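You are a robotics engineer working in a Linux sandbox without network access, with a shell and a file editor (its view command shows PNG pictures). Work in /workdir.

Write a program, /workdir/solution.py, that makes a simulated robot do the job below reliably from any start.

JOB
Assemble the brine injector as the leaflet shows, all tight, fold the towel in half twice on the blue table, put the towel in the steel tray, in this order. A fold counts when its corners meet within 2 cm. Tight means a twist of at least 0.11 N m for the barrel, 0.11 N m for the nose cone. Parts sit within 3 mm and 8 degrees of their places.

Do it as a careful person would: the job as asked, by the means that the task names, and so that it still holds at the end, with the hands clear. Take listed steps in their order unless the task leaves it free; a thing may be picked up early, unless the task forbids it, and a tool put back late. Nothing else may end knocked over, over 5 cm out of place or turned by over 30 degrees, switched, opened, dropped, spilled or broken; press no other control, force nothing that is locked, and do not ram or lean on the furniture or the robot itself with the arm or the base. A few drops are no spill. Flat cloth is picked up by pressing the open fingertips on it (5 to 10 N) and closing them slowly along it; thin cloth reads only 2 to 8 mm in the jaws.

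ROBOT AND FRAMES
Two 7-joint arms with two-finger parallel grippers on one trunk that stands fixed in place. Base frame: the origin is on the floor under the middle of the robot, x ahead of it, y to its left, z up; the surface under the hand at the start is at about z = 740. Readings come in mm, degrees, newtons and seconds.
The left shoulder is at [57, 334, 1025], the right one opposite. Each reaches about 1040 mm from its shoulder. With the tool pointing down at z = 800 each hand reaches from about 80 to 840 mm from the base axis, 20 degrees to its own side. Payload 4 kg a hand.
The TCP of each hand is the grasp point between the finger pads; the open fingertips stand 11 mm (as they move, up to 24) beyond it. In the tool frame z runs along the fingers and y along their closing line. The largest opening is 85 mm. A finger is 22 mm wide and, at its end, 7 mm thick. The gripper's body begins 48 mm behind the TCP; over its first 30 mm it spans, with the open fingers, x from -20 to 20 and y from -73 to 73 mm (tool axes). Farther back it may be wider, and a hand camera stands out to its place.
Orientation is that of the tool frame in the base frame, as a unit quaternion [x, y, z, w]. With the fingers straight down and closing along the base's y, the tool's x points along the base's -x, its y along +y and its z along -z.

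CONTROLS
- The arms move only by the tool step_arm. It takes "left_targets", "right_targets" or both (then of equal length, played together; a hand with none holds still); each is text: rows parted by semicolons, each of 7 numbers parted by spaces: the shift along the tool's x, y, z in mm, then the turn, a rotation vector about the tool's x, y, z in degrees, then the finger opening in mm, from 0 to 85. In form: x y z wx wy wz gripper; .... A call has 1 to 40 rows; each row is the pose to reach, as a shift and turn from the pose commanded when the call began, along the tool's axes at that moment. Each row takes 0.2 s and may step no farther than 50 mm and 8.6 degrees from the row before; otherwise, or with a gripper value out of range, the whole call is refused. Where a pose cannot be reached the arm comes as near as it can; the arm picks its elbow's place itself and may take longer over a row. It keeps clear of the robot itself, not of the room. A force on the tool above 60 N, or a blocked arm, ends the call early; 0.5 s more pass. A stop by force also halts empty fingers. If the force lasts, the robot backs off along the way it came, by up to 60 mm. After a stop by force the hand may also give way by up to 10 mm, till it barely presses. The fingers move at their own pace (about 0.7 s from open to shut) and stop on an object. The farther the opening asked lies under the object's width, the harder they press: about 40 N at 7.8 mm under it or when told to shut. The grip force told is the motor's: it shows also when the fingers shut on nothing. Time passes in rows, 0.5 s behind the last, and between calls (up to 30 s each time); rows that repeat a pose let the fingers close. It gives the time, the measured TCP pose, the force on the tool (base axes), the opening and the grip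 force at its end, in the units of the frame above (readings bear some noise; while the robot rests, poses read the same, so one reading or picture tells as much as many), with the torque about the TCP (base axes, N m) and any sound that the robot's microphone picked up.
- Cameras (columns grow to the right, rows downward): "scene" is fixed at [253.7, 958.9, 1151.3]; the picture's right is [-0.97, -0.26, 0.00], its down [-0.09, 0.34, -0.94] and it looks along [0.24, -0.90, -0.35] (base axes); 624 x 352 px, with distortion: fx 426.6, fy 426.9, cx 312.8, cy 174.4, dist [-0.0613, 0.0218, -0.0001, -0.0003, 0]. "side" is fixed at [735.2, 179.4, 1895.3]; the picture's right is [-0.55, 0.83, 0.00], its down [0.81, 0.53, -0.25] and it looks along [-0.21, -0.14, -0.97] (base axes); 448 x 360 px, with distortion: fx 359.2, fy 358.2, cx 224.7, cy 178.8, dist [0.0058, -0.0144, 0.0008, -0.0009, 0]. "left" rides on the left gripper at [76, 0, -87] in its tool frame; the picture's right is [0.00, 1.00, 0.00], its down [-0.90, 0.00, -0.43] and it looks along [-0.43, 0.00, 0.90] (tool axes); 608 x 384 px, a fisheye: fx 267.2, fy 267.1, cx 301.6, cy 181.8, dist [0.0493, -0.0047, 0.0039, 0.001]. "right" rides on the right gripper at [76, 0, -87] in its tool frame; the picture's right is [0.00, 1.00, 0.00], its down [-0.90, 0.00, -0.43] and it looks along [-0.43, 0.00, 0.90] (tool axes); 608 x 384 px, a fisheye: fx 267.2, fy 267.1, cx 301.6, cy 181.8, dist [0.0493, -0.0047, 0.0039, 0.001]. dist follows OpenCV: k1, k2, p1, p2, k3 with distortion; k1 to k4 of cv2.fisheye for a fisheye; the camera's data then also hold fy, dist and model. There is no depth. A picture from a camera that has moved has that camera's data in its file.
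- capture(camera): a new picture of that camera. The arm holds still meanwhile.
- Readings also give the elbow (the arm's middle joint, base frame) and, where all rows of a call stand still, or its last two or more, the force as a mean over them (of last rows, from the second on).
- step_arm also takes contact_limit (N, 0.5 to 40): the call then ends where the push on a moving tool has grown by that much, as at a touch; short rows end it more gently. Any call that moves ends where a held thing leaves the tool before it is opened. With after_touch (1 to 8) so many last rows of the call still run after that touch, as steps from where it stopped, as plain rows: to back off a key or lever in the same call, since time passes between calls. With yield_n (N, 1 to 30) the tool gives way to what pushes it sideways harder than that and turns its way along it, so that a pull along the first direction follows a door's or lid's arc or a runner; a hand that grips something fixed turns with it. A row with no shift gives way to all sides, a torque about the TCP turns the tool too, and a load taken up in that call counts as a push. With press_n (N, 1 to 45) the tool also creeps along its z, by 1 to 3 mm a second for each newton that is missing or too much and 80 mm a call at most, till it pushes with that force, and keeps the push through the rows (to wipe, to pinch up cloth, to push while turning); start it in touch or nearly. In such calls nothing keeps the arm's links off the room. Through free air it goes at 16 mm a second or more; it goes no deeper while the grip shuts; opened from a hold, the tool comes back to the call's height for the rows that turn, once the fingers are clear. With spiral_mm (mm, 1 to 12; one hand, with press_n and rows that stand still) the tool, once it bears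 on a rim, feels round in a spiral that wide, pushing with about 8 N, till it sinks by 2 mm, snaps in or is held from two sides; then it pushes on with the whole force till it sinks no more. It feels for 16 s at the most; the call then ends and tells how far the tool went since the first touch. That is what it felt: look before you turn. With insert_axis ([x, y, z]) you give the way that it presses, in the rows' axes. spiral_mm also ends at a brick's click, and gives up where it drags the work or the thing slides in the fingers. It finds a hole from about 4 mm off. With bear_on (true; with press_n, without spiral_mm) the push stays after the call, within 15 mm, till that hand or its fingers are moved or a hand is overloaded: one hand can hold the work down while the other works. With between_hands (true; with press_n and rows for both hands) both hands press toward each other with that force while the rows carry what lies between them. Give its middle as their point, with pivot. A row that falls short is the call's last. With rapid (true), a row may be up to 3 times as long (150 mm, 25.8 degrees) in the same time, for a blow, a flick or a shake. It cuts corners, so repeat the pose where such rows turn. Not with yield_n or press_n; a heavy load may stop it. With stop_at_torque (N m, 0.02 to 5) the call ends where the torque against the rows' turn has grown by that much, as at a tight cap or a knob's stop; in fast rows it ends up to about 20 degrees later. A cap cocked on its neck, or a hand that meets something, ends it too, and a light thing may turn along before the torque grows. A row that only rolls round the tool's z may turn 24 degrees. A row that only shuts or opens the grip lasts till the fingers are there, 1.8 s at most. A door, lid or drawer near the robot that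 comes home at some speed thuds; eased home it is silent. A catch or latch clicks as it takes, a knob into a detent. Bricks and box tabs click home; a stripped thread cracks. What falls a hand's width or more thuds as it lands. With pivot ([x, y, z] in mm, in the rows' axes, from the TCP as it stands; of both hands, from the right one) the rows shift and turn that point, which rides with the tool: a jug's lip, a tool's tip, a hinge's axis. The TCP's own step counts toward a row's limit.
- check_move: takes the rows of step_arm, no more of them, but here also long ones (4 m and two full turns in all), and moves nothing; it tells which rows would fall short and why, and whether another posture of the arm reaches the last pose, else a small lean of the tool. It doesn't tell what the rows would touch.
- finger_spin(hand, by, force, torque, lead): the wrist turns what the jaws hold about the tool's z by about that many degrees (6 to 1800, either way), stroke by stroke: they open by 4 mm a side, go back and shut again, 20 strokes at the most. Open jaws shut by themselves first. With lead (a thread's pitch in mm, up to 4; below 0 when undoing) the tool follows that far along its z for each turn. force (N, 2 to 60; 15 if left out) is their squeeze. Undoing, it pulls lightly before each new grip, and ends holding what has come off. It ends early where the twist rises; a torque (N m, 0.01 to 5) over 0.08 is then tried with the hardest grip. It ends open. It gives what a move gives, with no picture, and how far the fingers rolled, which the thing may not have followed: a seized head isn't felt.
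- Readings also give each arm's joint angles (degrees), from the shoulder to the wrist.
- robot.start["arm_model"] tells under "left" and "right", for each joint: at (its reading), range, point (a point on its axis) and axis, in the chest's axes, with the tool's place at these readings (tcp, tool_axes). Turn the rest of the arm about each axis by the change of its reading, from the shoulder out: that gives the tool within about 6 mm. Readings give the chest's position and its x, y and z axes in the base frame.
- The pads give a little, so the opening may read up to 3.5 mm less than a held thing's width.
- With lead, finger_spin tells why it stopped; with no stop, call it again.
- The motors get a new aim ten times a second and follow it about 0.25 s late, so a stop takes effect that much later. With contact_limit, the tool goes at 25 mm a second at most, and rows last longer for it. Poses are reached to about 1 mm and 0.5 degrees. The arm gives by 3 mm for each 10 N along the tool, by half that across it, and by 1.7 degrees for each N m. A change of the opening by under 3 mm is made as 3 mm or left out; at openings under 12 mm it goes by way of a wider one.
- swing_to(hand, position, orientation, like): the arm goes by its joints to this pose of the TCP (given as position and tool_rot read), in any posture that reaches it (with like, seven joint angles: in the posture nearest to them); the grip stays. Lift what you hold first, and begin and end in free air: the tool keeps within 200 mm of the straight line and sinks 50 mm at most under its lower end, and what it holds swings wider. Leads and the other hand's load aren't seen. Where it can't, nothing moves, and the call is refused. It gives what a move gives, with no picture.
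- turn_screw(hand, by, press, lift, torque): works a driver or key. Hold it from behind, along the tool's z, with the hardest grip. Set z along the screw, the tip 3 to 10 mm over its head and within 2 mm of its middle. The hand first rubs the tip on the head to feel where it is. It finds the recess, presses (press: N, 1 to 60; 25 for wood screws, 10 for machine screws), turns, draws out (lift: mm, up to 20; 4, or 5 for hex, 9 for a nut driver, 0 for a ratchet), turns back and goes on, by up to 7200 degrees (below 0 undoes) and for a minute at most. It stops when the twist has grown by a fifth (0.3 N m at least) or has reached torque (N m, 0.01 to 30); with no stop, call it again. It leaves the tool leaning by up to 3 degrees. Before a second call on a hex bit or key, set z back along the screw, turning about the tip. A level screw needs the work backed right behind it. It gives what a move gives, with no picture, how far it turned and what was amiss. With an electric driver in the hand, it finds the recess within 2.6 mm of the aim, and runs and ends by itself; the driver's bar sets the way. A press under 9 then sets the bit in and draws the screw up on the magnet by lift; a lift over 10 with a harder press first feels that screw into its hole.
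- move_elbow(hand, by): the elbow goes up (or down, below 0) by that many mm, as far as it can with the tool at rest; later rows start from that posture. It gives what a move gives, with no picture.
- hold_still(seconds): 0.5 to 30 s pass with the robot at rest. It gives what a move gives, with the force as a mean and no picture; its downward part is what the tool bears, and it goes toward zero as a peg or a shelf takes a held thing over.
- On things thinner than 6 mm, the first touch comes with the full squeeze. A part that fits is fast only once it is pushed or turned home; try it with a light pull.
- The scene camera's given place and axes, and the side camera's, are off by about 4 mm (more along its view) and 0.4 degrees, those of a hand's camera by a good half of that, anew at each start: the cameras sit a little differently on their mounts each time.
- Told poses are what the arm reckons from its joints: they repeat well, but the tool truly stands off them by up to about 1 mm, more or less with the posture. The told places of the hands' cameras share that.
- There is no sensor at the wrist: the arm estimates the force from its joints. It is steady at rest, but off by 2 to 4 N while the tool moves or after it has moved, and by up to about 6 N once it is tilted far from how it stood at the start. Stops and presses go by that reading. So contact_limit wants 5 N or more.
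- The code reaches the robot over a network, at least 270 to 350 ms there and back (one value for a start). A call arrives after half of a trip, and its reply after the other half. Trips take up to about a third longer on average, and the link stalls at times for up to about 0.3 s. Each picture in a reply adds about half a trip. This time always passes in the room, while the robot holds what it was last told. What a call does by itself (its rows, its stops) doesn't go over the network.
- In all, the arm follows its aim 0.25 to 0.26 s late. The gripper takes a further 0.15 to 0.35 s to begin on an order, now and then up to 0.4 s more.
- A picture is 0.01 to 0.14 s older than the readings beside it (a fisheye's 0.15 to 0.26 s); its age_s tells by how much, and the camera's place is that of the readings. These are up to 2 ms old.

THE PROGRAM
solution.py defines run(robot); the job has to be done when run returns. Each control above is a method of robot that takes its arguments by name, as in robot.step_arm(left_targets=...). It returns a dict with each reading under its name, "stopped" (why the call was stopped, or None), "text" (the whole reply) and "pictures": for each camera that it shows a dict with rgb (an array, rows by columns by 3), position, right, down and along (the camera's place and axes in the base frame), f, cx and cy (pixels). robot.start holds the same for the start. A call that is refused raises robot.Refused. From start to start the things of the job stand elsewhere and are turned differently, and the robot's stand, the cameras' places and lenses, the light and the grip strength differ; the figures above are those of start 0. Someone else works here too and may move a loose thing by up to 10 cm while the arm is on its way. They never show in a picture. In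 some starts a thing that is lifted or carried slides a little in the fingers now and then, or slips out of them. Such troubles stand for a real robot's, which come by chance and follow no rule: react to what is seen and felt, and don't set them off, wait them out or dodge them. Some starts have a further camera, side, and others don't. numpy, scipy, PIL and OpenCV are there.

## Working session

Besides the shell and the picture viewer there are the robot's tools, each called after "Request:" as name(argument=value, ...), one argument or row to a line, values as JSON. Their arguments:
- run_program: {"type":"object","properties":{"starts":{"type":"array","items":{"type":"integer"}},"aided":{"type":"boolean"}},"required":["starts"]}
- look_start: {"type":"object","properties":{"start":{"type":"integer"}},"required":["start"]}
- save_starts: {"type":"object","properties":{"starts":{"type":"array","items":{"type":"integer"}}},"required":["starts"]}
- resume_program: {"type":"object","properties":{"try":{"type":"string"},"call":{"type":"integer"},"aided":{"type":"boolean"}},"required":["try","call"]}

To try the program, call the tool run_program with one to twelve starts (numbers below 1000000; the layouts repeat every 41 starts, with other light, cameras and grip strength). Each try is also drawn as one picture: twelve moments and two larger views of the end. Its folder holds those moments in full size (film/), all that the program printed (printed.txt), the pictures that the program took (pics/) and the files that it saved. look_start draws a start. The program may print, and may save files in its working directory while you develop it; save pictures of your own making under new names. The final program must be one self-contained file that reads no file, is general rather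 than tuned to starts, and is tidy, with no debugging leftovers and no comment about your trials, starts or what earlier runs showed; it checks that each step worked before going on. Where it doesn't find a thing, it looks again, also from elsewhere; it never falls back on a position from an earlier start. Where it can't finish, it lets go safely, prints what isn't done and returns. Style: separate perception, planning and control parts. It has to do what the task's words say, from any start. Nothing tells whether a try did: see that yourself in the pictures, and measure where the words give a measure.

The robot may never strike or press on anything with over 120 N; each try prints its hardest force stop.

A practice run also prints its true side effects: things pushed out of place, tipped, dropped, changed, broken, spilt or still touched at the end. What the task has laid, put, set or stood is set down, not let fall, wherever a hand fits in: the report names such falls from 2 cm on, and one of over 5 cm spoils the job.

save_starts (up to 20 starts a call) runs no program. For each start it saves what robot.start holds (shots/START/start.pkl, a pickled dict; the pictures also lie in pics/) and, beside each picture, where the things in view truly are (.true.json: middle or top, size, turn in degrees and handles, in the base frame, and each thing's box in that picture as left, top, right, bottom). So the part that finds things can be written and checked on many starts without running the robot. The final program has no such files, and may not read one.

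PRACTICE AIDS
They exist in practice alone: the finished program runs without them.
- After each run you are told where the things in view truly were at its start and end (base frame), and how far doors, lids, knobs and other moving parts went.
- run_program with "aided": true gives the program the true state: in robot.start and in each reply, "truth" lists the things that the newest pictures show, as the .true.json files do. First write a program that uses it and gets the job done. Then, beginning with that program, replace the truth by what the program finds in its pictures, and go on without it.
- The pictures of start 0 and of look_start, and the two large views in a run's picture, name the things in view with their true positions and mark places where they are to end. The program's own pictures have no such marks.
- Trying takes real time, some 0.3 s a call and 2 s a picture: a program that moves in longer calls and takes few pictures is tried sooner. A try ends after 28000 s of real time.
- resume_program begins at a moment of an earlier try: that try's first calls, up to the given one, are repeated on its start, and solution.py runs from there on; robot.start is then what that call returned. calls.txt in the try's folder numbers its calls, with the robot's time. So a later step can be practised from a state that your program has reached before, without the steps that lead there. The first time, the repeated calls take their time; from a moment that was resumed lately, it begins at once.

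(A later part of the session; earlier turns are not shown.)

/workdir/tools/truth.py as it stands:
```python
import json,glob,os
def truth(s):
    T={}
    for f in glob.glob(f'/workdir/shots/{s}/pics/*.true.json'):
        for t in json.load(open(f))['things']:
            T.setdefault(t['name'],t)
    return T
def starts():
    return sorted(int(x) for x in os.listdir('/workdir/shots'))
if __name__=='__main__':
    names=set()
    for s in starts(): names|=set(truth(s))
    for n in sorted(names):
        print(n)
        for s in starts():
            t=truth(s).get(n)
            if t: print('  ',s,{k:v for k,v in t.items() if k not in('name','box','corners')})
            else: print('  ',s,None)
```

```bash
cd /workdir; cat exp/e7.py exp/dbg.py; sed -n 1,80p exp/e4.py; cat tools/fake.py
```

```text
def opening_scene(robot):
    robot = Spy(robot); rig = robot.rig = Rig(robot); L, R = rig.arms
    V = [rig.view(a, robot.start['pictures'][a.name]) for a in rig.arms]
    table, _ = locate_table(V)
    rig.things['lid'] = Body(Shape(Box((0, -600, 0), (340, 500, 265))), table)
    TAG[0] = 'over'
    def over(y):
        poses = [Pose(vec(table.p[0] + dx, table.p[1] + y, 1065), down(yaw, pitch)) for dx in (-30, -80, -130, -200) for yaw in (160, 180, 200) for pitch in (-20, -30)]
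        return poses, np.arange(len(poses)) / 12
    rig.lead(L, rig.choice(L, *over(330)), 85, lambda: over(-170))
    for i, arm in enumerate(rig.arms):
        V.append(rig.look(arm))
        arm.mount = camera_mount(V[i::2], arm.width)
        for v in V[i::2]: v.pose = v.pose @ arm.mount
    del rig.things['lid']
    rig.things.update({n: b for n, (b, sc) in find_furniture(V).items()})
    rig.things['injector'] = Body(Shape(Lathe((22, 70), (22, 240)), Box((-8, -40, 70), (8, 40, 85)), Lathe((8, 12), (8, 52), at=(-52, 0))), rig.things['stand'].pose)
    rig.things['towel'] = Body(Shape(Box((-130,-130,0),(130,130,70))), on_table(*TRUTH['towel']['centre'][:2]))
    return robot, rig
def tw():
    t = TRUTH['towel']; c = np.array(t['own_corners'])
    return 'own %s open %s top %s' % ((c - [0, 0, 740]).astype(int).tolist(), t['lies_open'], t['top_z'] - 740), 'gaps', sorted(int(norm(a - b)) for a, b in itertools.combinations(c, 2)), {k: v for k, v in t.items() if k not in ('name', 'centre', 'corners', 'own_corners', 'lies_open', 'top_z', 'box')} or ''
def spy_towel():
    inspect, handle, draw, like, plan = TowelWork.inspect, TowelWork.handle, TowelWork.draw, Outline.likeness_near, plan_handling
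    def _inspect(self):
        TAG[0] = 'inspect%d' % self.folds
        o = inspect(self); own = np.array(TRUTH['towel']['own_corners']); r = o.rectangle()
        log('LOOK t=%.0f' % self.rig.reply['t'], 'folds', self.folds, 'area %.2f' % (o.area / 9e4), 'rect %.0f %.0f %.2f' % r[1:], 'corners', [(round(c.score, 2), int(np.linalg.norm(own - c.point, axis=1).min())) for c in o.corners], 'hems', [int(h.length) for h in o.hems() if h.length > 80], 'mids', len(o.hem_middles()), *tw())
        return o
    def _plan(planner, options, opening):
        t0 = time.time(); option, courses = plan(planner, options, opening); TAG[0] = 'pre'
        if courses: log('PLAN', '%.1fs' % (time.time() - t0), 'optcost %.1f' % option.cost, 'span %.0f' % norm(option.stages[2][0].point - option.stages[2][-1].point), 'drop %.0f' % (option.stages[4][0].point[2] - 755), 'way %.0f' % bearing(option.stages[-1][0].outward), [(c.arm.name, round(float(c.cost), 1), c.poses[1].p.round().tolist(), round(angle_between(c.poses[1].R[:, 2], -Z))) for c in courses])
        return option, courses
    def _draw(self, courses, stages, step):
        r = draw(self, courses, stages, step); log('DRAW', stages.start, r, [c.arm.width for c in courses])
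        if stages.start == 3 and (self.folds or courses[0].poses[5].p[2] < 950):
            TAG[0] = 'hang%d' % self.folds; self.rig.robot.capture(camera='scene'); self.rig.look(courses[-1].arm); log('HANG', *tw())
        return r
    def _like(self, point, view):
        r = like(self, point, view); log('LIKE', r); return r
    TowelWork.inspect, TowelWork.draw, Outline.likeness_near = _inspect, _draw, _like; globals()['plan_handling'] = _plan
def towel_only(robot):
    robot, rig = opening_scene(robot); spy_towel()
    try: TowelWork(rig).run()
    except Exception: log('FAIL', traceback.format_exc())
run = towel_only


# ---- practice only ----
import pickle, time, traceback
np.set_printoptions(precision=1, suppress=True, linewidth=170)
LOG = open('log.txt', 'w')
TRUTH = {}
COUNT = [0]
TAG = ['']
PART = {p.name: p for p in PARTS}
def log(*a): print(*a, file=LOG, flush=True)
def take_truth(r):
    for t in r.get('truth') or []:
        TRUTH[{'steel tray': 'tray'}.get(t['name'], t['name'])] = t
class Spy:
    def __init__(self, robot):
        self.robot, self.start, self.Refused = robot, robot.start, robot.Refused
        self.last = robot.start; self.n = 0; self.rig = None
        take_truth(robot.start)
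        pickle.dump(robot.start, open('start.pkl', 'wb'))
    def __getattr__(self, name):
        def call(**kw):
            t0 = self.last.get('t', 0)
            try:
                r = getattr(self.robot, name)(**kw)
            except self.robot.Refused as e:
                log('REFUSED', name, {k: v for k, v in kw.items() if 'targets' not in k}, e); raise
            self.n += 1
            take_truth(r)
            if name == 'capture' and kw['camera'] == 'scene': pass
            elif name == 'capture':
                COUNT[0] += 1
                state = {k: v for k, v in self.last.items() if k not in ('pictures', 'text', 'truth', 'arm_model')}
                extra = {}
                if self.rig:
                    extra = dict(things={k: (b.pose.p, b.pose.R) for k, b in self.rig.things.items()},
                                 mounts={a.name: (a.mount.p, a.mount.R) for a in self.rig.arms},
                                 loads={a.name: a.load and (a.load.pose.p, a.load.pose.R) for a in self.rig.arms},
                                 table=dict(self.rig.table_colours))
                f = 'v%03d_%s_%s.pkl' % (COUNT[0], kw['camera'], TAG[0].replace(' ', '-'))
                pickle.dump({'pic': r['pictures'][kw['camera']], 'state': state, 'truth': r.get('truth'), **extra}, open(f, 'wb'))
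                log('  #%d %s' % (self.n, f))
            elif name == 'check_move':
                if 'every row is in reach' not in r['text']: log('  #%d check' % self.n, r['text'][:300])
            elif 'left_position' in r:
                dq = max(np.abs(np.array(r[h + '_joint angles']) - self.last[h + '_joint angles']).max() for h in ('left', 'right'))
                self.last = r
                hands = [h for h in ('left', 'right') if kw.get('hand') == h or h + '_targets' in kw] or ['left']
                text = [l for l in r['text'].split('\n') if l and not l.startswith(('t:', 'left_', 'right_', 'chest', 'truth')) and 'joints allow a turn' not in l]
                opts = {k: v for k, v in kw.items() if 'targets' not in k and k not in ('hand', 'position', 'orientation', 'like')}
                log('  #%d %s t=%.1f' % (self.n, name, r['t']), *['%s %s F%s w%.1f' % (h[0], np.array(r[h + '_position']), np.array(r[h + '_ft_force']), r[h + '_gripper_width']) for h in hands],
                    opts or '', 'rows %d' % (1 + [v for k, v in kw.items() if 'targets' in k][0].count(';')) if name == 'step_arm' else '', 'q%d' % dq, ' '.join(text)[:400], ('dq %.0f' % np.abs(np.array(r[kw['hand'] + '_joint angles']) - kw['like']).max()) if 'like' in kw else '')
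            return r
        return call
def true_body(name):
    t = TRUTH[name]; shape = PART[name].shape
    yaw = t['yaw'] + (90 if name in ('plunger', 'winged cap') else 0)
    R = turn(Z, yaw) @ turn(Y, t['tilt'])
    p = resting(PART[name], t['centre'], R, max(740, t['foot_top_z'][0])); q = Pose(np.array(t['centre']) - R @ shape.middle, R)
    return PART[name].at(p if abs(p.p[2] - q.p[2]) < 1.1 else q)
def run(robot):
    robot = Spy(robot); rig = robot.rig = Rig(robot); L, R = rig.arms
    V = [rig.view(a, robot.start['pictures'][a.name]) for a in rig.arms]
    table, _ = locate_table(V)
    rig.things['lid'] = Body(Shape(Box((0, -600, 0), (340, 500, 265))), table)
    TAG[0] = 'over'
    for arm, y in ((L, 330), (R, -170)):
        poses = [Pose(vec(table.p[0] + dx, table.p[1] + y, 1065), down(yaw, pitch)) for dx in (-30, -80, -130, -200) for yaw in (160, 180, 200) for pitch in (-20, -30)]
        try:
            rig.travel(arm, *rig.planner.best_of(arm, poses, np.arange(len(poses)) / 12))
        except Exception as e: log('FAIL', repr(e))
        V.append(rig.look(arm))
    del rig.things['lid']
    tray, _ = locate_slab(V, 'white', (-127, -107), (127, 107), 20, np.arange(-90, 90, 6))
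    for v in V: v.hiding.append(Body(Shape(Box((-120, -100, 0), (120, 100, 20))), tray)); del v.open_to_view
    leaf, sc = locate_leaflet(V); log('leaf', leaf.p, bearing(leaf.R[:, 0]), sc)
    rig.things['leaflet'] = Body(Shape(Box((0, -215, -15), (300, 215, 8))), leaf @ Pose(np.zeros(3), LEAFLET_LEAN))
    S = np.array(TRUTH['blue table']['top']) + [-50, 245, 0]
    rig.things['stand'] = Body(STAND, Pose(S))
    def go(arm, poses, costs=0.0):
        best = rig.planner.best_of(arm, poses, costs)
        if best is None: log('FAIL no pose', TAG[0]); return False
        try: rig.travel(arm, *best); return True
        except Trouble as e: log('FAIL', TAG[0], e); return False
    rig.things['tall'] = Body(Shape(Box((-340, 50, 0), (200, 615, 135))), table)
    TAG[0] = 'park'; go(R, [Pose(vec(x, -400, 1000), down(yaw)) for x in (400, 500) for yaw in (150, 180, 210)])
    for x in (20, -130, -270):
        TAG[0] = 'survey'
        C = [(yaw, pitch, d) for yaw in (165, 180, 195) for pitch in (0, -10, -20, -30, -40) for d in (300, 340, 380)]
        if go(L, [viewpoint(table @ vec(x, 360, 0), d, down(yaw, pitch), 14) for yaw, pitch, d in C], np.array([abs(p + 10) / 20 + (d - 300) / 60 for _, p, d in C])): rig.look(L)
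    del rig.things['tall']
    for n in SHAPES:
        if n in TRUTH: rig.things[n] = true_body(n)
    TAG[0] = 'stand'
    for yaw in (250, 160, 70):
        if go(L, [viewpoint(S + [-10, 0, 35], d, down(yaw + dy, pitch)) for d in (215, 240) for dy in (-15, 0, 15) for pitch in (0, -15, 15)]): rig.look(L)
    for n in SHAPES:
        if n not in rig.things: continue
        TAG[0] = n; b = rig.things[n]
        C = [(yaw, pitch, d) for yaw in range(0, 360, 20) for pitch in (0, -20, 20, -40, 40) for d in (165, 200)]
        if go(L, [viewpoint(b.middle, d, down(yaw, pitch), 2) for yaw, pitch, d in C], np.array([abs(p) / 25 + (d - 165) / 40 for _, p, d in C])):
            rig.look(L)
            P = L.pose
            if go(L, [P.shifted(P.R @ vec(dx, dy, -dz)) for dy in (-75, 75) for dx, dz in ((-45, 0), (-45, 30), (-45, 60))]): rig.look(L)
    TAG[0] = 'helper'
    go(L, [Pose(vec(450, 500, 1000), down(yaw)) for yaw in range(0, 360, 30)])
    for yaw in (-90, -120):
        if go(R, [viewpoint(S + [0, 0, 110], d, down(yaw + dy, pitch), 18) for d in (210, 240) for dy in (-10, 0, 10) for pitch in (-55, -65, -75)]): rig.look(R)
    log('done')
"""Kinematic stand-in for the robot: catches coding errors before a real try."""
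import sys,pickle,json,glob,os,copy,time
import numpy as np
from scipy.spatial.transform import Rotation
sys.path.insert(0,'/workdir/tools')
from truth import truth
class Refused(Exception): pass
class Fake:
    Refused=Refused
    def __init__(self,s,G):
        self.G=G; self.start=pickle.load(open(f'/workdir/shots/{s}/start.pkl','rb')); self.start['truth']=list(truth(s).values())
        self.r={k:v for k,v in self.start.items() if k not in('pictures','truth')}; self.r['stopped']=None; self.r['text']=''
        self.K={n:G['Kinematics'](self.start,n) for n in('left','right')}
    def pose(self,n): return self.G['Pose'](self.r[n+'_position'],Rotation.from_quat(self.r[n+'_tool_rot']).as_matrix())
    def swing_to(self,hand,position,orientation,like):
        self.r=dict(self.r); self.r['t']+=1.3+np.abs(np.array(like)-self.r[hand+'_joint angles']).max()/20
        self.r[hand+'_position']=position; self.r[hand+'_tool_rot']=orientation; self.r[hand+'_joint angles']=like; return self.r
    def step_arm(self,**kw):
        self.r=dict(self.r)
        for n in('left','right'):
            if n+'_targets' in kw:
                rows=np.array([[float(x) for x in r.split()] for r in kw[n+'_targets'].split(';')]); assert len(rows)<=40
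                Ps=[self.G['Pose'](np.zeros(3))]+[self.G['Pose'](r[:3],self.G['from_rotvec'](r[3:6])) for r in rows]
                g=np.max([a.gap(b) for a,b in zip(Ps,Ps[1:])],axis=0)
                if g[0]>50 or g[1]>8.6: print('FAKE: row too long',g); raise Refused('row')
                for r_ in Ps[1:-1]:
                    q,c=self.K[n].postures([self.pose(n)@r_]); c=c[0]+np.abs(q[0]-self.r[n+'_joint angles']).max(-1)/3
                    if np.isfinite(c.min()): self.r[n+'_joint angles']=q[0,c.argmin()].tolist()
                P=self.pose(n)@self.G['Pose'](rows[-1,:3],self.G['from_rotvec'](rows[-1,3:6]))
                self.r[n+'_position']=P.p.tolist(); self.r[n+'_tool_rot']=Rotation.from_matrix(P.R).as_quat().tolist(); self.r[n+'_gripper_width']=max(rows[-1,6],2.5)
                q,c=self.K[n].postures([P]); c=c[0]+np.abs(q[0]-self.r[n+'_joint angles']).max(-1)/3
                if np.isinf(c.min()): print('FAKE: out of reach',n,P.p)
                else: self.r[n+'_joint angles']=q[0,c.argmin()].tolist()
        self.r['t']+=0.8+0.2*len(rows); return self.r
    def check_move(self,**kw): return {'text':'every row is in reach','stopped':None}
    def hold_still(self,**kw): return self.r
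    def finger_spin(self,**kw): return self.r
    def capture(self,camera):
        pic=dict(self.start['pictures'][camera]); G=self.G
        if camera in('left','right'):
            C=self.pose(camera)@G['CAMERA']; pic.update(position=C.p,right=C.R[:,0],down=C.R[:,1],along=C.R[:,2])
            if 'render' in G: pic['rgb']=G['render'](pic,self)
        return {'pictures':{camera:pic},'stopped':None,'text':''}
if __name__=='__main__':
    d='/workdir/tmp/fake/'+sys.argv[1]; os.makedirs(d,exist_ok=True); os.chdir(d)
    for s in sys.argv[1:]:
        for f in glob.glob('*.pkl'): os.remove(f)
        G={}; exec(compile(open('/workdir/solution.py').read(),'solution.py','exec'),G); t=time.time()
        F=Fake(int(s),G); G['SEED']=int(s); G['run'](F); print(s,'sim %.0f cpu %.1f'%(F.r['t'],time.time()-t),'swings',open('log.txt').read().count('swing_to'),[l.strip() for l in open('log.txt') if 'Error' in l or 'Trouble' in l and 'raise' not in l],flush=True)
```

```bash
cd /workdir; cat tools/lv.sh; ls runs; cut -c1-230 runs/006_start1/log.txt | sed -n '30,130p'
```

```text
#!/bin/bash
# lv.sh run start [from-regex] [to-regex]: compact log
f=$(printf 'runs/%03d_start%d/log.txt' $1 $2)
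sed -n "/${3:-.}/,/${4:-ZZZZ}/p" /workdir/$f | sed -E "s/(left|right) joints allow a turn about the tool's z of: \[[^]]*\]//g; s/: the force on the tool changed by as much as was asked; the commanded pose now lies on the row's line, as far along as the tool got/ TOUCH/; s/step_arm //; s/\{'contact_limit': ([0-9.]+)\}/cl\1/; s/ +/ /g"
002_start11
003_start0
003_start10
003_start2
003_start8
004_start11
005_start0
005_start10
005_start12
005_start14
005_start16
005_start19
005_start2
005_start3
005_start4
005_start5
005_start7
005_start9
006_start0
006_start1
006_start17
007_start0
007_start1
007_start10
007_start12
007_start5
007_start7
  #25 swing_to t=90.4 l [584.9 320.6 968.3] F[-0.2 -0.8  0. ] w13.6   dq 2
  #26 swing_to t=91.9 l [615.  320.  918.1] F[ 0.8 -0.8  0.7] w13.6   dq 3
  #27 step_arm t=93.3 l [614.8 320.2 918.5] F[ 0.5 -0.5  0.8] w20.4  left joints allow a turn about the tool's z of: [210.0, -210.0] 
  #28 v006_left_plunger-look.pkl
seen [614.5 320.  809.5] [ 0. -0.  1.] score 0.44 truth [615.0, 320.0, 809.0] t0 y-90 z[750.0, 869.0]
  #29 step_arm t=95.4 l [614.1 320.  919. ] F[ 1.1 -0.6  0.1] w20.4  left joints allow a turn about the tool's z of: [220.0, -210.0] 
  #30 step_arm t=98.2 l [614.7 319.8 870.7] F[1.5 0.4 1.2] w20.4 {'contact_limit': 8} left joints allow a turn about the tool's z of: [220.0, -210.0] 
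  #31 step_arm t=100.7 l [615.  320.1 863.7] F[1.2 0.1 0.8] w20.4 {'contact_limit': 6.0} left joints allow a turn about the tool's z of: [220.0, -210.0] 
  #32 step_arm t=101.9 l [614.3 319.4 863.9] F[1.8 0.  0.7] w20.4  left joints allow a turn about the tool's z of: [220.0, -210.0] 
  #33 step_arm t=103.3 l [614.3 319.4 863.5] F[1.8 0.2 0.8] w8.0  left joints allow a turn about the tool's z of: [220.0, -210.0] 
  #34 step_arm t=105.4 l [613.8 320.1 903.6] F[ 0.2  1.3 -1. ] w8.0  left joints allow a turn about the tool's z of: [220.0, -210.0] 
  #35 swing_to t=107.9 l [ 551.   179.  1020.2] F[ 1.4  0.8 -0.8] w8.0   dq 2
  #36 swing_to t=109.2 l [579.9 169.7 970.6] F[ 0.  -0.3  0.2] w8.0   dq 2
  #37 step_arm t=110.8 l [579.9 169.  943.4] F[0.8 1.5 0.2] w8.0  left joints allow a turn about the tool's z of: [230.0, -190.0] 
  #38 swing_to t=113.3 r [579.2  29.  874.8] F[ 1.  -3.4 -3.5] w85.2   dq 2
  #39 v007_left_plunger-align.pkl
  #40 v008_right_plunger-align.pkl
align held [580.6 169.3 886.4] [0. 0. 1.] change [ 0.3 -1.2  2.7] [-0.4  0.2  1.5] top [579.7 169.7 822.4] [-0. -0.  1.] off [-0.7  0.6  1.5] sup [[0.5, 0.88, 0.89], [0.82, 0.75, 0.75]] truth [580.0, 169.0, 890.0] t0 y-91 z[830.0,
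  #41 step_arm t=116.7 l [578.6 169.4 945.5] F[ 0.4 -0.1  0.3] w8.0  left joints allow a turn about the tool's z of: [230.0, -190.0] 
  #42 v009_left_plunger-align.pkl
  #43 v010_right_plunger-align.pkl
align held [578.8 169.6 888.7] [ 0. -0.  1.] change [-0.5  0.6  0. ] [0.4 0.1 0.1] top [579.7 169.7 822.4] [-0. -0.  1.] off [ 1.2 -0.1 -0.8] sup [[0.5, 0.88, 0.88], [0.77, 0.71, 0.71]] truth [578.0, 169.0, 892.0] t0 y-91 z[832.0,
  #44 step_arm t=119.5 l [579.1 168.7 945.2] F[ 1.4 -0.4  0. ] w8.0  left joints allow a turn about the tool's z of: [230.0, -190.0] 
  #45 v011_left_plunger-align.pkl
  #46 v012_right_plunger-align.pkl
align held [580.5 168.8 887.9] [-0.  0.  1.] change [ 0.5 -0.4  0.5] [-0.3 -0.  -0.2] top [579.7 169.7 822.4] [-0. -0.  1.] off [-1.2  1.  -0. ] sup [[0.5, 0.91, 0.92], [0.82, 0.75, 0.75]] truth [580.0, 169.0, 891.0] t1 y-91 z[832
  #47 step_arm t=122.2 l [578.1 169.7 944.7] F[ 0.4 -0.2  0.3] w8.0  left joints allow a turn about the tool's z of: [230.0, -190.0] 
  #48 step_arm t=125.1 l [578.3 169.6 934.3] F[0.5 0.1 1.1] w8.0 {'contact_limit': 6.0} left joints allow a turn about the tool's z of: [230.0, -190.0] 
   bottom at 77.5
  #49 step_arm t=128.9 l [578.9 169.9 877.2] F[ 0.5 -2.1  1.4] w8.0 {'contact_limit': 7} left joints allow a turn about the tool's z of: [240.0, -200.0] 
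   bottom at 20.4
  #50 step_arm t=132.7 l [579.5 169.9 865.6] F[-0.2  0.5  5. ] w8.0 {'contact_limit': 6.0} left joints allow a turn about the tool's z of: [240.0, -200.0] 
   bottom at 8.8
  #51 v013_right_plunger-insert.pkl
in [580.0, 170.0, 812.0] t0 y-91 z[752.0, 871.0]
  #52 step_arm t=136.1 l [579.5 169.9 865.5] F[ 0.5 -0.1  1.7] w21.2  left joints allow a turn about the tool's z of: [240.0, -200.0] 
  #53 step_arm t=138.3 l [578.5 169.6 918.8] F[ 0.8  0.4 -1.1] w21.2  left joints allow a turn about the tool's z of: [230.0, -190.0] 
  #54 v014_right_plunger-done.pkl
  #55 v015_left_plunger-done.pkl
DONE plunger [580.0, 170.0, 811.0] t0 y-91 z[752.0, 871.0]
  #56 swing_to t=141.3 r [ 519.1 -131.   949. ] F[ 0.6 -4.  -4.2] w85.2   dq 2
===== dose collar
plan dose collar (0, 12) cost 2.5 hold [-4.3  0.  31. ] open 34.0 34.0 place z [ 0.   0.2 -1. ] y [-1.  0. -0.]
  #57 swing_to t=143.5 l [549.  178.7 968.5] F[ 0.  -0.5 -0.1] w21.2   dq 2
  #58 swing_to t=146.1 l [426.1 119.1 817.9] F[ 0.1 -0.6  0.2] w21.2   dq 2
  #59 v016_left_dose-collar-look.pkl
  #60 swing_to t=150.6 l [446.8 120.6 814.6] F[ 0.5 -0.1 -0.2] w21.2   dq 3
  #61 step_arm t=152.1 l [446.8 120.6 814.6] F[0.4 0.1 0.2] w34.4  left joints allow a turn about the tool's z of: [300.0, -160.0] 
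  #62 v017_left_dose-collar-look.pkl
seen [436.8 110.9 747.5] [0. 0. 1.] score 0.87 truth [437.0, 111.0, 747.0] t0 y180 z[740.0, 754.0]
  #63 step_arm t=154.1 l [446.9 120.8 816. ] F[ 1.   0.1 -0.5] w34.4  left joints allow a turn about the tool's z of: [300.0, -160.0] 
  #64 step_arm t=156.5 l [440.2 115.1 779.2] F[ 1.5 -1.   1.5] w34.4 {'contact_limit': 8} left joints allow a turn about the tool's z of: [300.0, -160.0] 
  #65 step_arm t=158.9 l [440.6 113.5 771. ] F[0.3 0.2 2.3] w34.4 {'contact_limit': 6.0} left joints allow a turn about the tool's z of: [300.0, -160.0] 
  #66 step_arm t=160.2 l [439.9 114.4 772.2] F[0.2 0.8 0.9] w34.4  left joints allow a turn about the tool's z of: [300.0, -160.0] 
  #67 step_arm t=161.8 l [440.  114.4 772.1] F[0.2 0.8 1. ] w20.8  left joints allow a turn about the tool's z of: [300.0, -160.0] 
  #68 step_arm t=163.8 l [439.4 114.6 812. ] F[ 1.7 -0.1 -1.4] w20.8  left joints allow a turn about the tool's z of: [300.0, -160.0] 
  #69 swing_to t=171.2 l [494.4 192.  996.8] F[-0.4 -0.4  0. ] w20.8   dq 1
  #70 swing_to t=172.8 l [580.5 165.  936.6] F[-0.7  0.4  1.1] w20.8   dq 1
  #71 step_arm t=174.5 l [578.8 164.9 910.6] F[-0.1  0.8  0.3] w20.8  left joints allow a turn about the tool's z of: [140.0, -290.0] 
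  #72 swing_to t=177.7 r [617.7  28.8 858.5] F[ 2.1 -6.1 -4.2] w85.2   dq 1
  #73 v018_left_dose-collar-align.pkl
  #74 v019_right_dose-collar-align.pkl
align held [578.6 168.7 886.3] [0.  0.1 1. ] change [ 1.3 -0.2  0.1] [ 0.1 -3.4 -0.1] top [580.  169.8 869.7] [-0.  0.  1.] off [ 1.4  1.5 -3.6] sup [[0.96, 0.52, 0.7], [0.83, 0.66, 0.61]] truth [579.0, 168.0, 886.0] t0 y42 z[879.
  #75 step_arm t=180.6 l [580.8 164.1 906.7] F[0.3 1.1 0.2] w20.8  left joints allow a turn about the tool's z of: [140.0, -280.0] 
  #76 v020_left_dose-collar-align.pkl
  #77 v021_right_dose-collar-align.pkl
align held [580.5 170.2 882.1] [-0. -0.  1.] change [-1.  -0.2  0.3] [-0.1  1.8  0.1] top [580.  169.8 868.8] [0. 0. 1.] off [-0.6 -0.7 -0.3] sup [[0.98, 0.51, 0.7], [0.73, 0.68, 0.6]] truth [581.0, 169.0, 882.0] t4 y42 z[874.0, 8
  #78 step_arm t=183.3 l [579.8 164.7 907.1] F[ 0.9  0.9 -0.9] w20.8  left joints allow a turn about the tool's z of: [140.0, -280.0] 
  #79 v022_left_dose-collar-align.pkl
  #80 v023_right_dose-collar-align.pkl
align held [579.5 169.9 882.6] [-0.   0.1  1. ] change [ 0.6  0.2 -0.2] [ 0.4 -3.4 -0.2] top [579.9 169.5 870. ] [-0.  0.  1.] off [ 0.3 -0.   0.4] sup [[0.95, 0.5, 0.71], [0.85, 0.65, 0.61]] truth [580.0, 169.0, 882.0] t2 y42 z[8
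  #81 step_arm t=186.0 l [580.6 163.3 907.3] F[ 0.2  0.3 -0.8] w20.8  left joints allow a turn about the tool's z of: [140.0, -280.0] 
  #82 step_arm t=189.1 l [580.6 163.1 896.4] F[ 1.5 -0.2  1.3] w20.8 {'contact_limit': 6.0} left joints allow a turn about the tool's z of: [140.0, -280.0] 
   bottom at 125.2
  #83 step_arm t=193.1 l [579.9 163.2 833.1] F[1.3 1.1 1.5] w20.8 {'contact_limit': 7} left joints allow a turn about the tool's z of: [140.0, -280.0] 
   bottom at 61.9
  #84 step_arm t=195.5 l [580.  163.9 825.6] F[1.  1.  0.4] w20.8 {'contact_limit': 6.0} left joints allow a turn about the tool's z of: [140.0, -280.0] 
   bottom at 54.4
  #85 v024_right_dose-collar-insert.pkl
in [580.0, 169.0, 801.0] t5 y42 z[793.0, 809.0]
  #86 step_arm t=198.9 l [580.1 163.9 825.9] F[0.9 1.3 0.5] w34.4  left joints allow a turn about the tool's z of: [140.0, -280.0] 
  #87 step_arm t=200.9 l [579.8 151.  869.2] F[-0.1  0.5 -0.1] w34.4  left joints allow a turn about the tool's z of: [140.0, -280.0] 
  #88 v025_right_dose-collar-done.pkl
  #89 v026_left_dose-collar-done.pkl
DONE dose collar [580.0, 169.0, 775.0] t0 y42 z[768.0, 782.0]
  #90 swing_to t=204.3 r [ 519.2 -130.2  949.8] F[ 2.2 -3.5 -4.5] w85.2   dq 1
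===== return spring
plan return spring (0, 0) cost 2.5 hold [ 0.   0.  42.1] open 26.5 26.5 place z [ 0.  0. -1.] y [-1.  0. -0.]
  #91 swing_to t=206.7 l [579.6 143.7 943.4] F[ 1.6 -1.1  0.4] w34.4   dq 2
  #92 swing_to t=209.6 l [603.3 474.3 824.9] F[ 0.8 -0.1  0.3] w34.4   dq 2
  #93 v027_left_return-spring-look.pkl
  #94 swing_to t=215.2 l [592.3 478.  826.9] F[ 0.7 -0.6  0. ] w34.4   dq 3
  #95 step_arm t=216.4 l [592.3 477.9 826.7] F[ 0.7 -0.7  0.1] w26.4  left joints allow a turn about the tool's z of: [270.0, -170.0] 
  #96 v028_left_return-spring-look.pkl
seen [591.3 478.  753.9] [ 0. -0.  1.] score 0.60 truth [592.0, 478.0, 754.0] t0 y-116 z[740.0, 768.0]
  #97 step_arm t=218.4 l [590.8 477.9 828.3] F[ 0.8 -0.2  0.1] w26.4  left joints allow a turn about the tool's z of: [270.0, -170.0] 
  #98 step_arm t=220.8 l [591.  478.4 789.3] F[1.  0.2 1.6] w26.4 {'contact_limit': 8} left joints allow a turn about the tool's z of: [270.0, -170.0] 
  #99 step_arm t=223.3 l [592.  478.  781.9] F[0.9 0.8 1.5] w26.4 {'contact_limit': 6.0} left joints allow a turn about the tool's z of: [270.0, -170.0] 
  #100 step_arm t=224.5 l [591.9 478.  781.9] F[1.2 0.4 1.1] w26.4  left joints allow a turn about the tool's z of: [270.0, -170.0] 
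  #101 step_arm t=225.9 l [591.2 478.7 782. ] F[1.3 0.1 0.5] w14.0  left joints allow a turn about the tool's z of: [270.0, -170.0] 
  #102 step_arm t=227.9 l [591.3 478.2 822.5] F[ 0.1 -0.5  0.2] w14.0  left joints allow a turn about the tool's z of: [270.0, -170.0] 
```

```bash
cd /workdir; tools/lv.sh 6 1 '===== return spring' | grep -E '=====|insert|bottom|cl[0-9]|DONE|SPIN|^in |hold_still|SCREW|plan|heard' | grep -v pkl | cut -c1-200 | awk '/=====/{print;next} /plan/{print;next} /bottom|DONE|SPIN|^in |SCREW|TOUCH|heard|hold_still/{print}' | head -120
```

```text
===== return spring
plan return spring (0, 0) cost 2.5 hold [ 0. 0. 42.1] open 26.5 26.5 place z [ 0. 0. -1.] y [-1. 0. -0.]
 bottom at 125.4
 bottom at 56.5
 #117 t=260.2 l [580. 170.9 823.5] F[ 1.3 -1.1 2.4] w14.0 cl6.0 stopped in row 21 (left hand) TOUCH 
 bottom at 39.7
in [580.0, 170.0, 796.0] t0 y87 z[782.0, 810.0]
DONE return spring [580.0, 170.0, 796.0] t0 y87 z[782.0, 810.0]
===== winged cap
plan winged cap (90, 0) cost 3.2 hold [ 0. 0. 25.2] open 49.0 49.0 place z [ 0. 0. -1.] y [-1. 0. -0.]
 bottom at 124.9
 bottom at 78.0
 #151 t=324.9 l [580.4 168. 835.6] F[1.3 0.6 1.9] w36.0 cl6.0 stopped in row 14 (left hand) TOUCH 
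 bottom at 70.1
in [580.0, 169.0, 818.0] t2 y-90 z[809.0, 827.0]
DONE winged cap [580.0, 170.0, 817.0] t0 y-90 z[810.0, 825.0]
===== piston
plan piston (0, 12) cost 1.1 hold [-4.6 0. 29.9] open 39.0 39.0 place z [ 0.2 0. -1. ] y [-0.2 1. -0. ]
 bottom at 125.8
 #184 t=385.8 l [578.1 168.8 890.8] F[ 0.3 -0.4 3.3] w25.6 cl6.0 stopped in row 10 (left hand) TOUCH 
 bottom at 121.0
 #185 t=389.8 l [579.3 169. 890.2] F[ 0.1 -0.1 2.7] w25.6 cl10 stopped in row 15 (left hand) TOUCH 
 bottom at 120.4
 #186 hold_still t=391.1 l [577.9 168.9 890.4] F[ 1.2 -1. 3.8] w25.6 {'seconds': 0.5} 
 #187 t=394.9 l [578.7 168.9 890.2] F[ 0.6 -0.6 1.8] w25.6 cl10 stopped in row 15 (left hand) TOUCH 
 bottom at 120.4
 #188 hold_still t=396.2 l [578.2 168.8 890.2] F[ 0.9 -0.3 2.5] w25.6 {'seconds': 0.5} 
 #189 t=400.0 l [579.5 168.6 890.4] F[-0.8 -0.1 2.6] w25.6 cl10 stopped in row 14 (left hand) TOUCH 
 bottom at 120.6
 #190 hold_still t=401.3 l [578.2 168.9 890.4] F[-0.6 -0.1 2.9] w25.6 {'seconds': 0.5} 
in [581.0, 169.0, 870.0] t3 y147 z[860.0, 880.0]
DONE piston [581.0, 169.0, 870.0] t0 y147 z[860.0, 879.0]
===== barrel
plan barrel (0, -45) cost 2.9 hold [13.1 0. 83.2] open 46.0 46.0 place z [ 0.3 -0.6 -0.7] y [-0.9 -0.5 -0. ]
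 bottom at 133.0
 bottom at 85.4
 #222 t=465.9 l [574.7 182. 900.3] F[ 0.4 -1.7 1.8] w32.8 cl6.0 stopped in row 12 (left hand) TOUCH 
 bottom at 78.8
in [580.0, 169.0, 859.0] t0 y118 z[819.0, 899.0]
DONE barrel [580.0, 169.0, 859.0] t0 y118 z[819.0, 899.0]
SPIN he twist at the wrist rose to the torque asked for [ -0.3 43.6 -33.1 76.6 24.4 67.2 83.9]
SPIN he twist at the wrist rose to the torque asked for [ -1.1 43.9 -34.9 76.8 26. 67.4 91.3]
SCREWED barrel [580.0, 169.0, 856.0] t0 y121 z[816.0, 896.0]
===== nose cone
plan nose cone (0, -12) cost 6.4 hold [ 4.3 0. 27.9] open 54.0 54.0 place z [-0.1 0.2 -1. ] y [0.9 0.5 0. ]
 bottom at 151.7
 #267 t=624.1 l [582.5 166.3 914.7] F[0.9 1.7 1. ] w40.8 cl6.0 stopped in row 10 (left hand) TOUCH 
 bottom at 147.1
in [580.0, 170.0, 903.0] t1 y73 z[887.0, 919.0]
DONE nose cone [580.0, 169.0, 903.0] t0 y73 z[887.0, 919.0]
SPIN he twist at the wrist rose to the torque asked for [ 8.9 40.3 -14.7 76.2 10.5 65.6 34.8]
SPIN he twist at the wrist rose to the torque asked for [ 8. 40.5 -16.7 76.3 12.2 65.6 42. ]
SCREWED nose cone [580.0, 171.0, 900.0] t0 y72 z[884.0, 916.0]
===== needle
plan needle (0, 0) cost 1.7 hold [ 0. 0. 30.1] open 27.0 27.0 place z [ 0. 0. -1.] y [-1. 0.3 -0. ]
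 bottom at 172.3
 #312 t=790.6 l [582.2 174.9 938.5] F[-0.9 0.3 2.9] w14.0 cl6.0 stopped in row 7 (left hand) TOUCH 
 bottom at 169.6
 #313 t=794.7 l [582.4 175. 938.3] F[-1.1 0.2 3.1] w14.0 cl10 stopped in row 16 (left hand) TOUCH 
 bottom at 169.4
 #314 hold_still t=796.0 l [581.3 175.2 938.4] F[-0.3 -0.2 2.6] w14.0 {'seconds': 0.5} 
 #315 t=799.8 l [582.3 175. 938.2] F[-1.1 1.1 3.3] w14.0 cl10 stopped in row 14 (left hand) TOUCH 
 bottom at 169.3
 #316 hold_still t=801.1 l [581.6 174.9 938.3] F[-0.8 1. 3.4] w14.0 {'seconds': 0.5} 
 #317 t=804.9 l [582.1 174.5 938.3] F[-0.2 0.1 3.6] w14.0 cl10 stopped in row 15 (left hand) TOUCH 
 bottom at 169.4
 #318 hold_still t=806.2 l [581.7 175.2 938.3] F[-0.1 0. 3.5] w14.0 {'seconds': 0.5} 
in [581.0, 174.0, 939.0] t6 y-152 z[907.0, 971.0]
DONE needle [580.0, 170.0, 939.0] t0 y-153 z[908.0, 970.0]
===== needle guard
plan needle guard (0, -90) cost 3.1 hold [22.6 0. 25.8] open 27.0 27.0 place z [-0. -1. -0.] y [-1. 0. -0.]
plan needle guard (0, -90) cost 3.1 hold [22.6 0. 32.8] open 27.0 27.0 place z [-0. -1. -0.] y [-1. 0. -0.]
 bottom at 225.4
 bottom at 190.3
 #354 t=873.0 l [581.6 192.7 958.9] F[ 1.9 -1.4 0.9] w12.8 cl6.0 stopped in row 12 (left hand) TOUCH 
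 bottom at 185.4
 #355 t=876.5 l [581.2 192.6 958.9] F[ 0.8 -2.2 1.1] w12.8 cl10 stopped in row 14 (left hand) TOUCH 
 bottom at 185.3
 #356 hold_still t=877.8 l [581.2 192.6 958.9] F[ 1.1 -2.2 1.8] w12.8 {'seconds': 0.5} 
 #357 t=881.7 l [581.8 192.5 956.5] F[ 1.4 -1.7 2.8] w12.8 cl10 stopped in row 15 (left hand) TOUCH 
 bottom at 183.0
 #358 hold_still t=883.0 l [581. 193.2 957. ] F[ 1. -1.1 2.7] w12.8 {'seconds': 0.5} 
 #359 t=886.7 l [582. 192.6 956.6] F[ 0.8 -1.2 2.3] w12.8 cl10 stopped in row 14 (left hand) TOUCH 
 bottom at 183.1
 #360 hold_still t=888.0 l [581.3 193.1 957. ] F[ 0.6 -1.2 2.2] w12.8 {'seconds': 0.5} 
in [580.0, 168.0, 952.0] t1 y111 z[925.0, 978.0]
DONE needle guard [580.0, 169.0, 952.0] t0 y112 z[925.0, 978.0]
===== wide nozzle
plan wide nozzle (0, 35) cost 6.1 hold [-17.8 0. 33.3] open 28.0 28.0 place z [ 0.5 0.3 -0.8] y [-0.5 0.9 -0. ]
 place = take(rig, part, lambda: seat_station(rig.planner, L, part))
 pick, place = plan()
 File "solution.py", line 1549, in plan
 if best is None: raise Trouble('no plan')
<run_path>.Trouble: no plan
```

```bash
cd /workdir; tools/lv.sh 6 17 '===== return spring' | cut -c1-220 | head -50; tools/lv.sh 6 0 | tail -30 | cut -c1-220
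```

```text
===== return spring
plan return spring (0, 0) cost 3.4 hold [ 0. 0. 42.1] open 26.5 26.5 place z [ 0. -0. -1.] y [-1. -0.2 -0. ]
 #87 swing_to t=196.4 l [678.8 251.8 944. ] F[-0.3 -1.5 0.3] w34.0 dq 2
 #88 swing_to t=203.1 l [500.5 270.3 875.4] F[-1.2 0. 0.8] w34.0 dq 1
 #89 swing_to t=204.4 l [500.3 270.4 824.8] F[-0.5 -1.2 1.5] w34.0 dq 1
 #90 v025_left_return-spring-look.pkl
 #91 swing_to t=210.3 l [490.6 278.4 827.1] F[-1.6 -1.2 1.9] w34.0 dq 1
 #92 t=211.7 l [490.6 278.3 827. ] F[-1.5 -1.3 1.9] w26.0 
 #93 v026_left_return-spring-look.pkl
seen [492.5 278.2 753.8] [-0. -0. 1.] score 0.67 truth [491.0, 278.0, 754.0] t0 y58 z[740.0, 768.0]
 #94 t=213.6 l [490.7 274.9 827.3] F[-1.9 -0.5 0.8] w26.0 
 #95 t=216.0 l [491.8 276.3 789.7] F[-0.9 -0.9 1. ] w26.0 cl8 
 #96 t=218.4 l [491.2 276.3 782.2] F[-0.9 -0.2 1.7] w26.0 cl6.0 
 #97 t=219.6 l [492. 277.3 781.1] F[-1.8 -0.4 2. ] w26.0 
 #98 t=221.1 l [492.1 277.3 781.2] F[-2. -0.4 2.3] w14.0 
 #99 t=223.1 l [492. 277.6 821.8] F[-2.7 -0.3 -0.2] w14.0 
 #100 swing_to t=227.0 l [680.5 269.6 996.8] F[-1.6 -0.7 0.2] w14.0 dq 2
 #101 swing_to t=228.3 l [680.8 270.3 947.4] F[-0.3 0.4 1.7] w14.0 dq 1
 #102 t=229.9 l [680.1 269.5 918.9] F[-2.7 -0.1 2.3] w14.0 
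 #103 swing_to t=233.7 r [642.6 127.2 892.2] F[ 0. -1.4 1.5] w85.2 dq 2
 #104 v027_left_return-spring-align.pkl
 #105 v028_right_return-spring-align.pkl
align held [680.5 269.2 892. ] [-0. 0. 1.] change [-0.1 0.9 -0.3] [ 1.2 -0.8 -0.1] top [680.2 268.1 869.3] [-0. -0. 1.] off [-0.6 -0.9 -2.7] sup [[0.47, 0.49, 0.94], [0.72, 0.61, 0.83]] truth [680.0, 269.0, 892.0] t3 y10
 #106 t=236.2 l [680.5 268.2 917.1] F[-1.5 1.1 1.8] w14.0 
 #107 v029_left_return-spring-align.pkl
 #108 v030_right_return-spring-align.pkl
align held [680.1 268.8 889.6] [-0. 0. 1.] change [-0.5 -0. 0.4] [ 0.3 -0.1 0. ] top [680.4 268.9 870.3] [-0. -0. 1.] off [0.3 0. 0.7] sup [[0.45, 0.53, 0.92], [0.78, 0.62, 0.87]] truth [680.0, 268.0, 890.0] t3 y100 z[87
 #109 t=238.8 l [681.2 268.2 917.2] F[-1.8 0.5 0. ] w14.0 
 #110 t=242.1 l [682. 268. 912.8] F[-1.9 0.6 0.5] w14.0 cl6.0 stopped in row 10 (left hand) TOUCH 
 bottom at 131.3
 #111 v031_right_return-spring-insert.pkl
 #112 v032_left_return-spring-insert.pkl
 #113 t=245.9 l [681.7 267.8 912.7] F[-1.4 0.7 -1.5] w14.0 cl6 stopped in row 11 (left hand) TOUCH 
 bottom at 131.2
 #114 hold_still t=247.2 l [681.7 267.7 912.7] F[-1.8 0. 0.1] w14.0 {'seconds': 0.5} 
 #115 v033_right_return-spring-insert.pkl
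in [681.0, 267.0, 885.0] t2 y100 z[871.0, 900.0]
 #116 t=250.8 l [681.7 267.8 912.7] F[-1.9 0.1 -0.3] w26.8 heard: thud 
 #117 t=252.8 l [682.1 267.6 957.5] F[-1. 0.8 0.1] w26.8 
 #118 v034_right_return-spring-done.pkl
 #119 v035_left_return-spring-done.pkl
DONE return spring [455.0, 88.0, 746.0] t90 y-48 z[737.0, 756.0]
 #120 swing_to t=255.7 r [560.8 -31.2 949.7] F[0.5 0.2 0.2] w85.2 dq 1
===== winged cap
plan winged cap (270, 0) cost 3.2 hold [ 0. 0. 25.2] open 49.0 49.0 place z [ 0. -0. -1.] y [1. 0. 0.]
 #121 swing_to t=260.6 l [ 652.4 271.4 1007.8] F[-1.4 -0.5 -0.6] w26.8 dq 1
 #122 swing_to t=264.9 l [528.6 234.5 793.6] F[-2.1 -1.9 0. ] w26.8 dq 2
 #123 v036_left_winged-cap-look.pkl
 #124 swing_to t=266.8 l [536.2 248.7 863.1] F[-3. -3.8 1.2] w26.8 dq 1
 #125 swing_to t=269.8 l [500.8 185.6 810.4] F[-2.5 1. 1.3] w26.8 dq 1
align held [485.9 197.9 777.8] [ 0. -0. 1.] change [-0.8 0. 0.3] [-0.1 1. 0. ] top [486.8 197.6 756.4] [-0.9 0.5 0. ] off [ 1. -0.4 0.6] sup [[0.72, 0.04, 0.65], [0.8, 0.07, 0.66]] truth [486.0, 198.0, 778.0] t1 y155 z[7
 #286 t=750.0 l [487.1 198.5 789. ] F[ 0.4 0.2 -1. ] w40.8 stops so far: 2, the hardest at 64 N 
 #287 v085_left_nose-cone-align.pkl
 #288 v086_right_nose-cone-align.pkl
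align held [486.8 198.4 778.6] [0. 0. 1.] change [-0.4 -0. 0. ] [-0.3 -0.3 -0. ] top [486.9 197.7 756.2] [-0.9 0.5 0. ] off [ 0.1 -0.7 -0.4] sup [[0.75, 0.04, 0.7], [0.73, 0.06, 0.68]] truth [487.0, 198.0, 779.0] t1 y154
 #289 t=752.6 l [486.4 196.9 788. ] F[ 0.8 1.1 -1.4] w40.8 stops so far: 2, the hardest at 64 N 
 #290 t=761.4 l [486.7 196.8 828.2] F[-0.1 0.3 -0.5] w40.8 cl6.0 stops so far: 2, the hardest at 64 N 
 #291 t=770.2 l [486.8 197.8 868. ] F[-0.3 -0.3 -2.2] w40.8 cl6.0 stops so far: 2, the hardest at 64 N 
 #292 t=779.0 l [485.9 196. 906.7] F[ 0.4 -1. -1.3] w40.8 cl6.0 stops so far: 2, the hardest at 64 N 
 #293 t=782.0 l [486.5 197.7 918.6] F[ 0.2 -0.6 -1.2] w40.8 cl6.0 stops so far: 2, the hardest at 64 N 
 bottom at 152.2
 #294 t=785.6 l [486.7 198.2 905.4] F[ 0.2 -0.5 -1.6] w40.8 cl6.0 stops so far: 2, the hardest at 64 N 
 bottom at 139.0
 #295 v087_right_nose-cone-insert.pkl
in [486.0, 197.0, 895.0] t1 y154 z[879.0, 911.0]
 #296 t=790.6 l [486.9 197.8 905.6] F[ 0.3 0.5 -0.2] w54.0 stops so far: 2, the hardest at 64 N 
 #297 t=792.8 l [486.6 197.8 958.1] F[ 1. -1. -1.7] w54.0 stops so far: 2, the hardest at 64 N 
 #298 v088_right_nose-cone-done.pkl
 #299 v089_left_nose-cone-done.pkl
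DONE nose cone [488.0, 192.0, 763.0] t24 y160 z[738.0, 788.0]
 #300 swing_to t=796.4 r [ 570.4 -129.1 950.1] F[ 3.9 -2.8 1.2] w85.2 stops so far: 2, the hardest at 64 N dq 2
FAIL Traceback (most recent call last):
 File "solution.py", line 1669, in run
 if part.joint == 'screw': screw(rig, part)
 ~~~~~^^^^^^^^^^^
 File "solution.py", line 1634, in screw
 (a,), c = plan_transfer(holds, [Station(rig.planner, L, part, likenesses(part, pose, False), 10)])
 ^^^^
TypeError: cannot unpack non-iterable NoneType object
```

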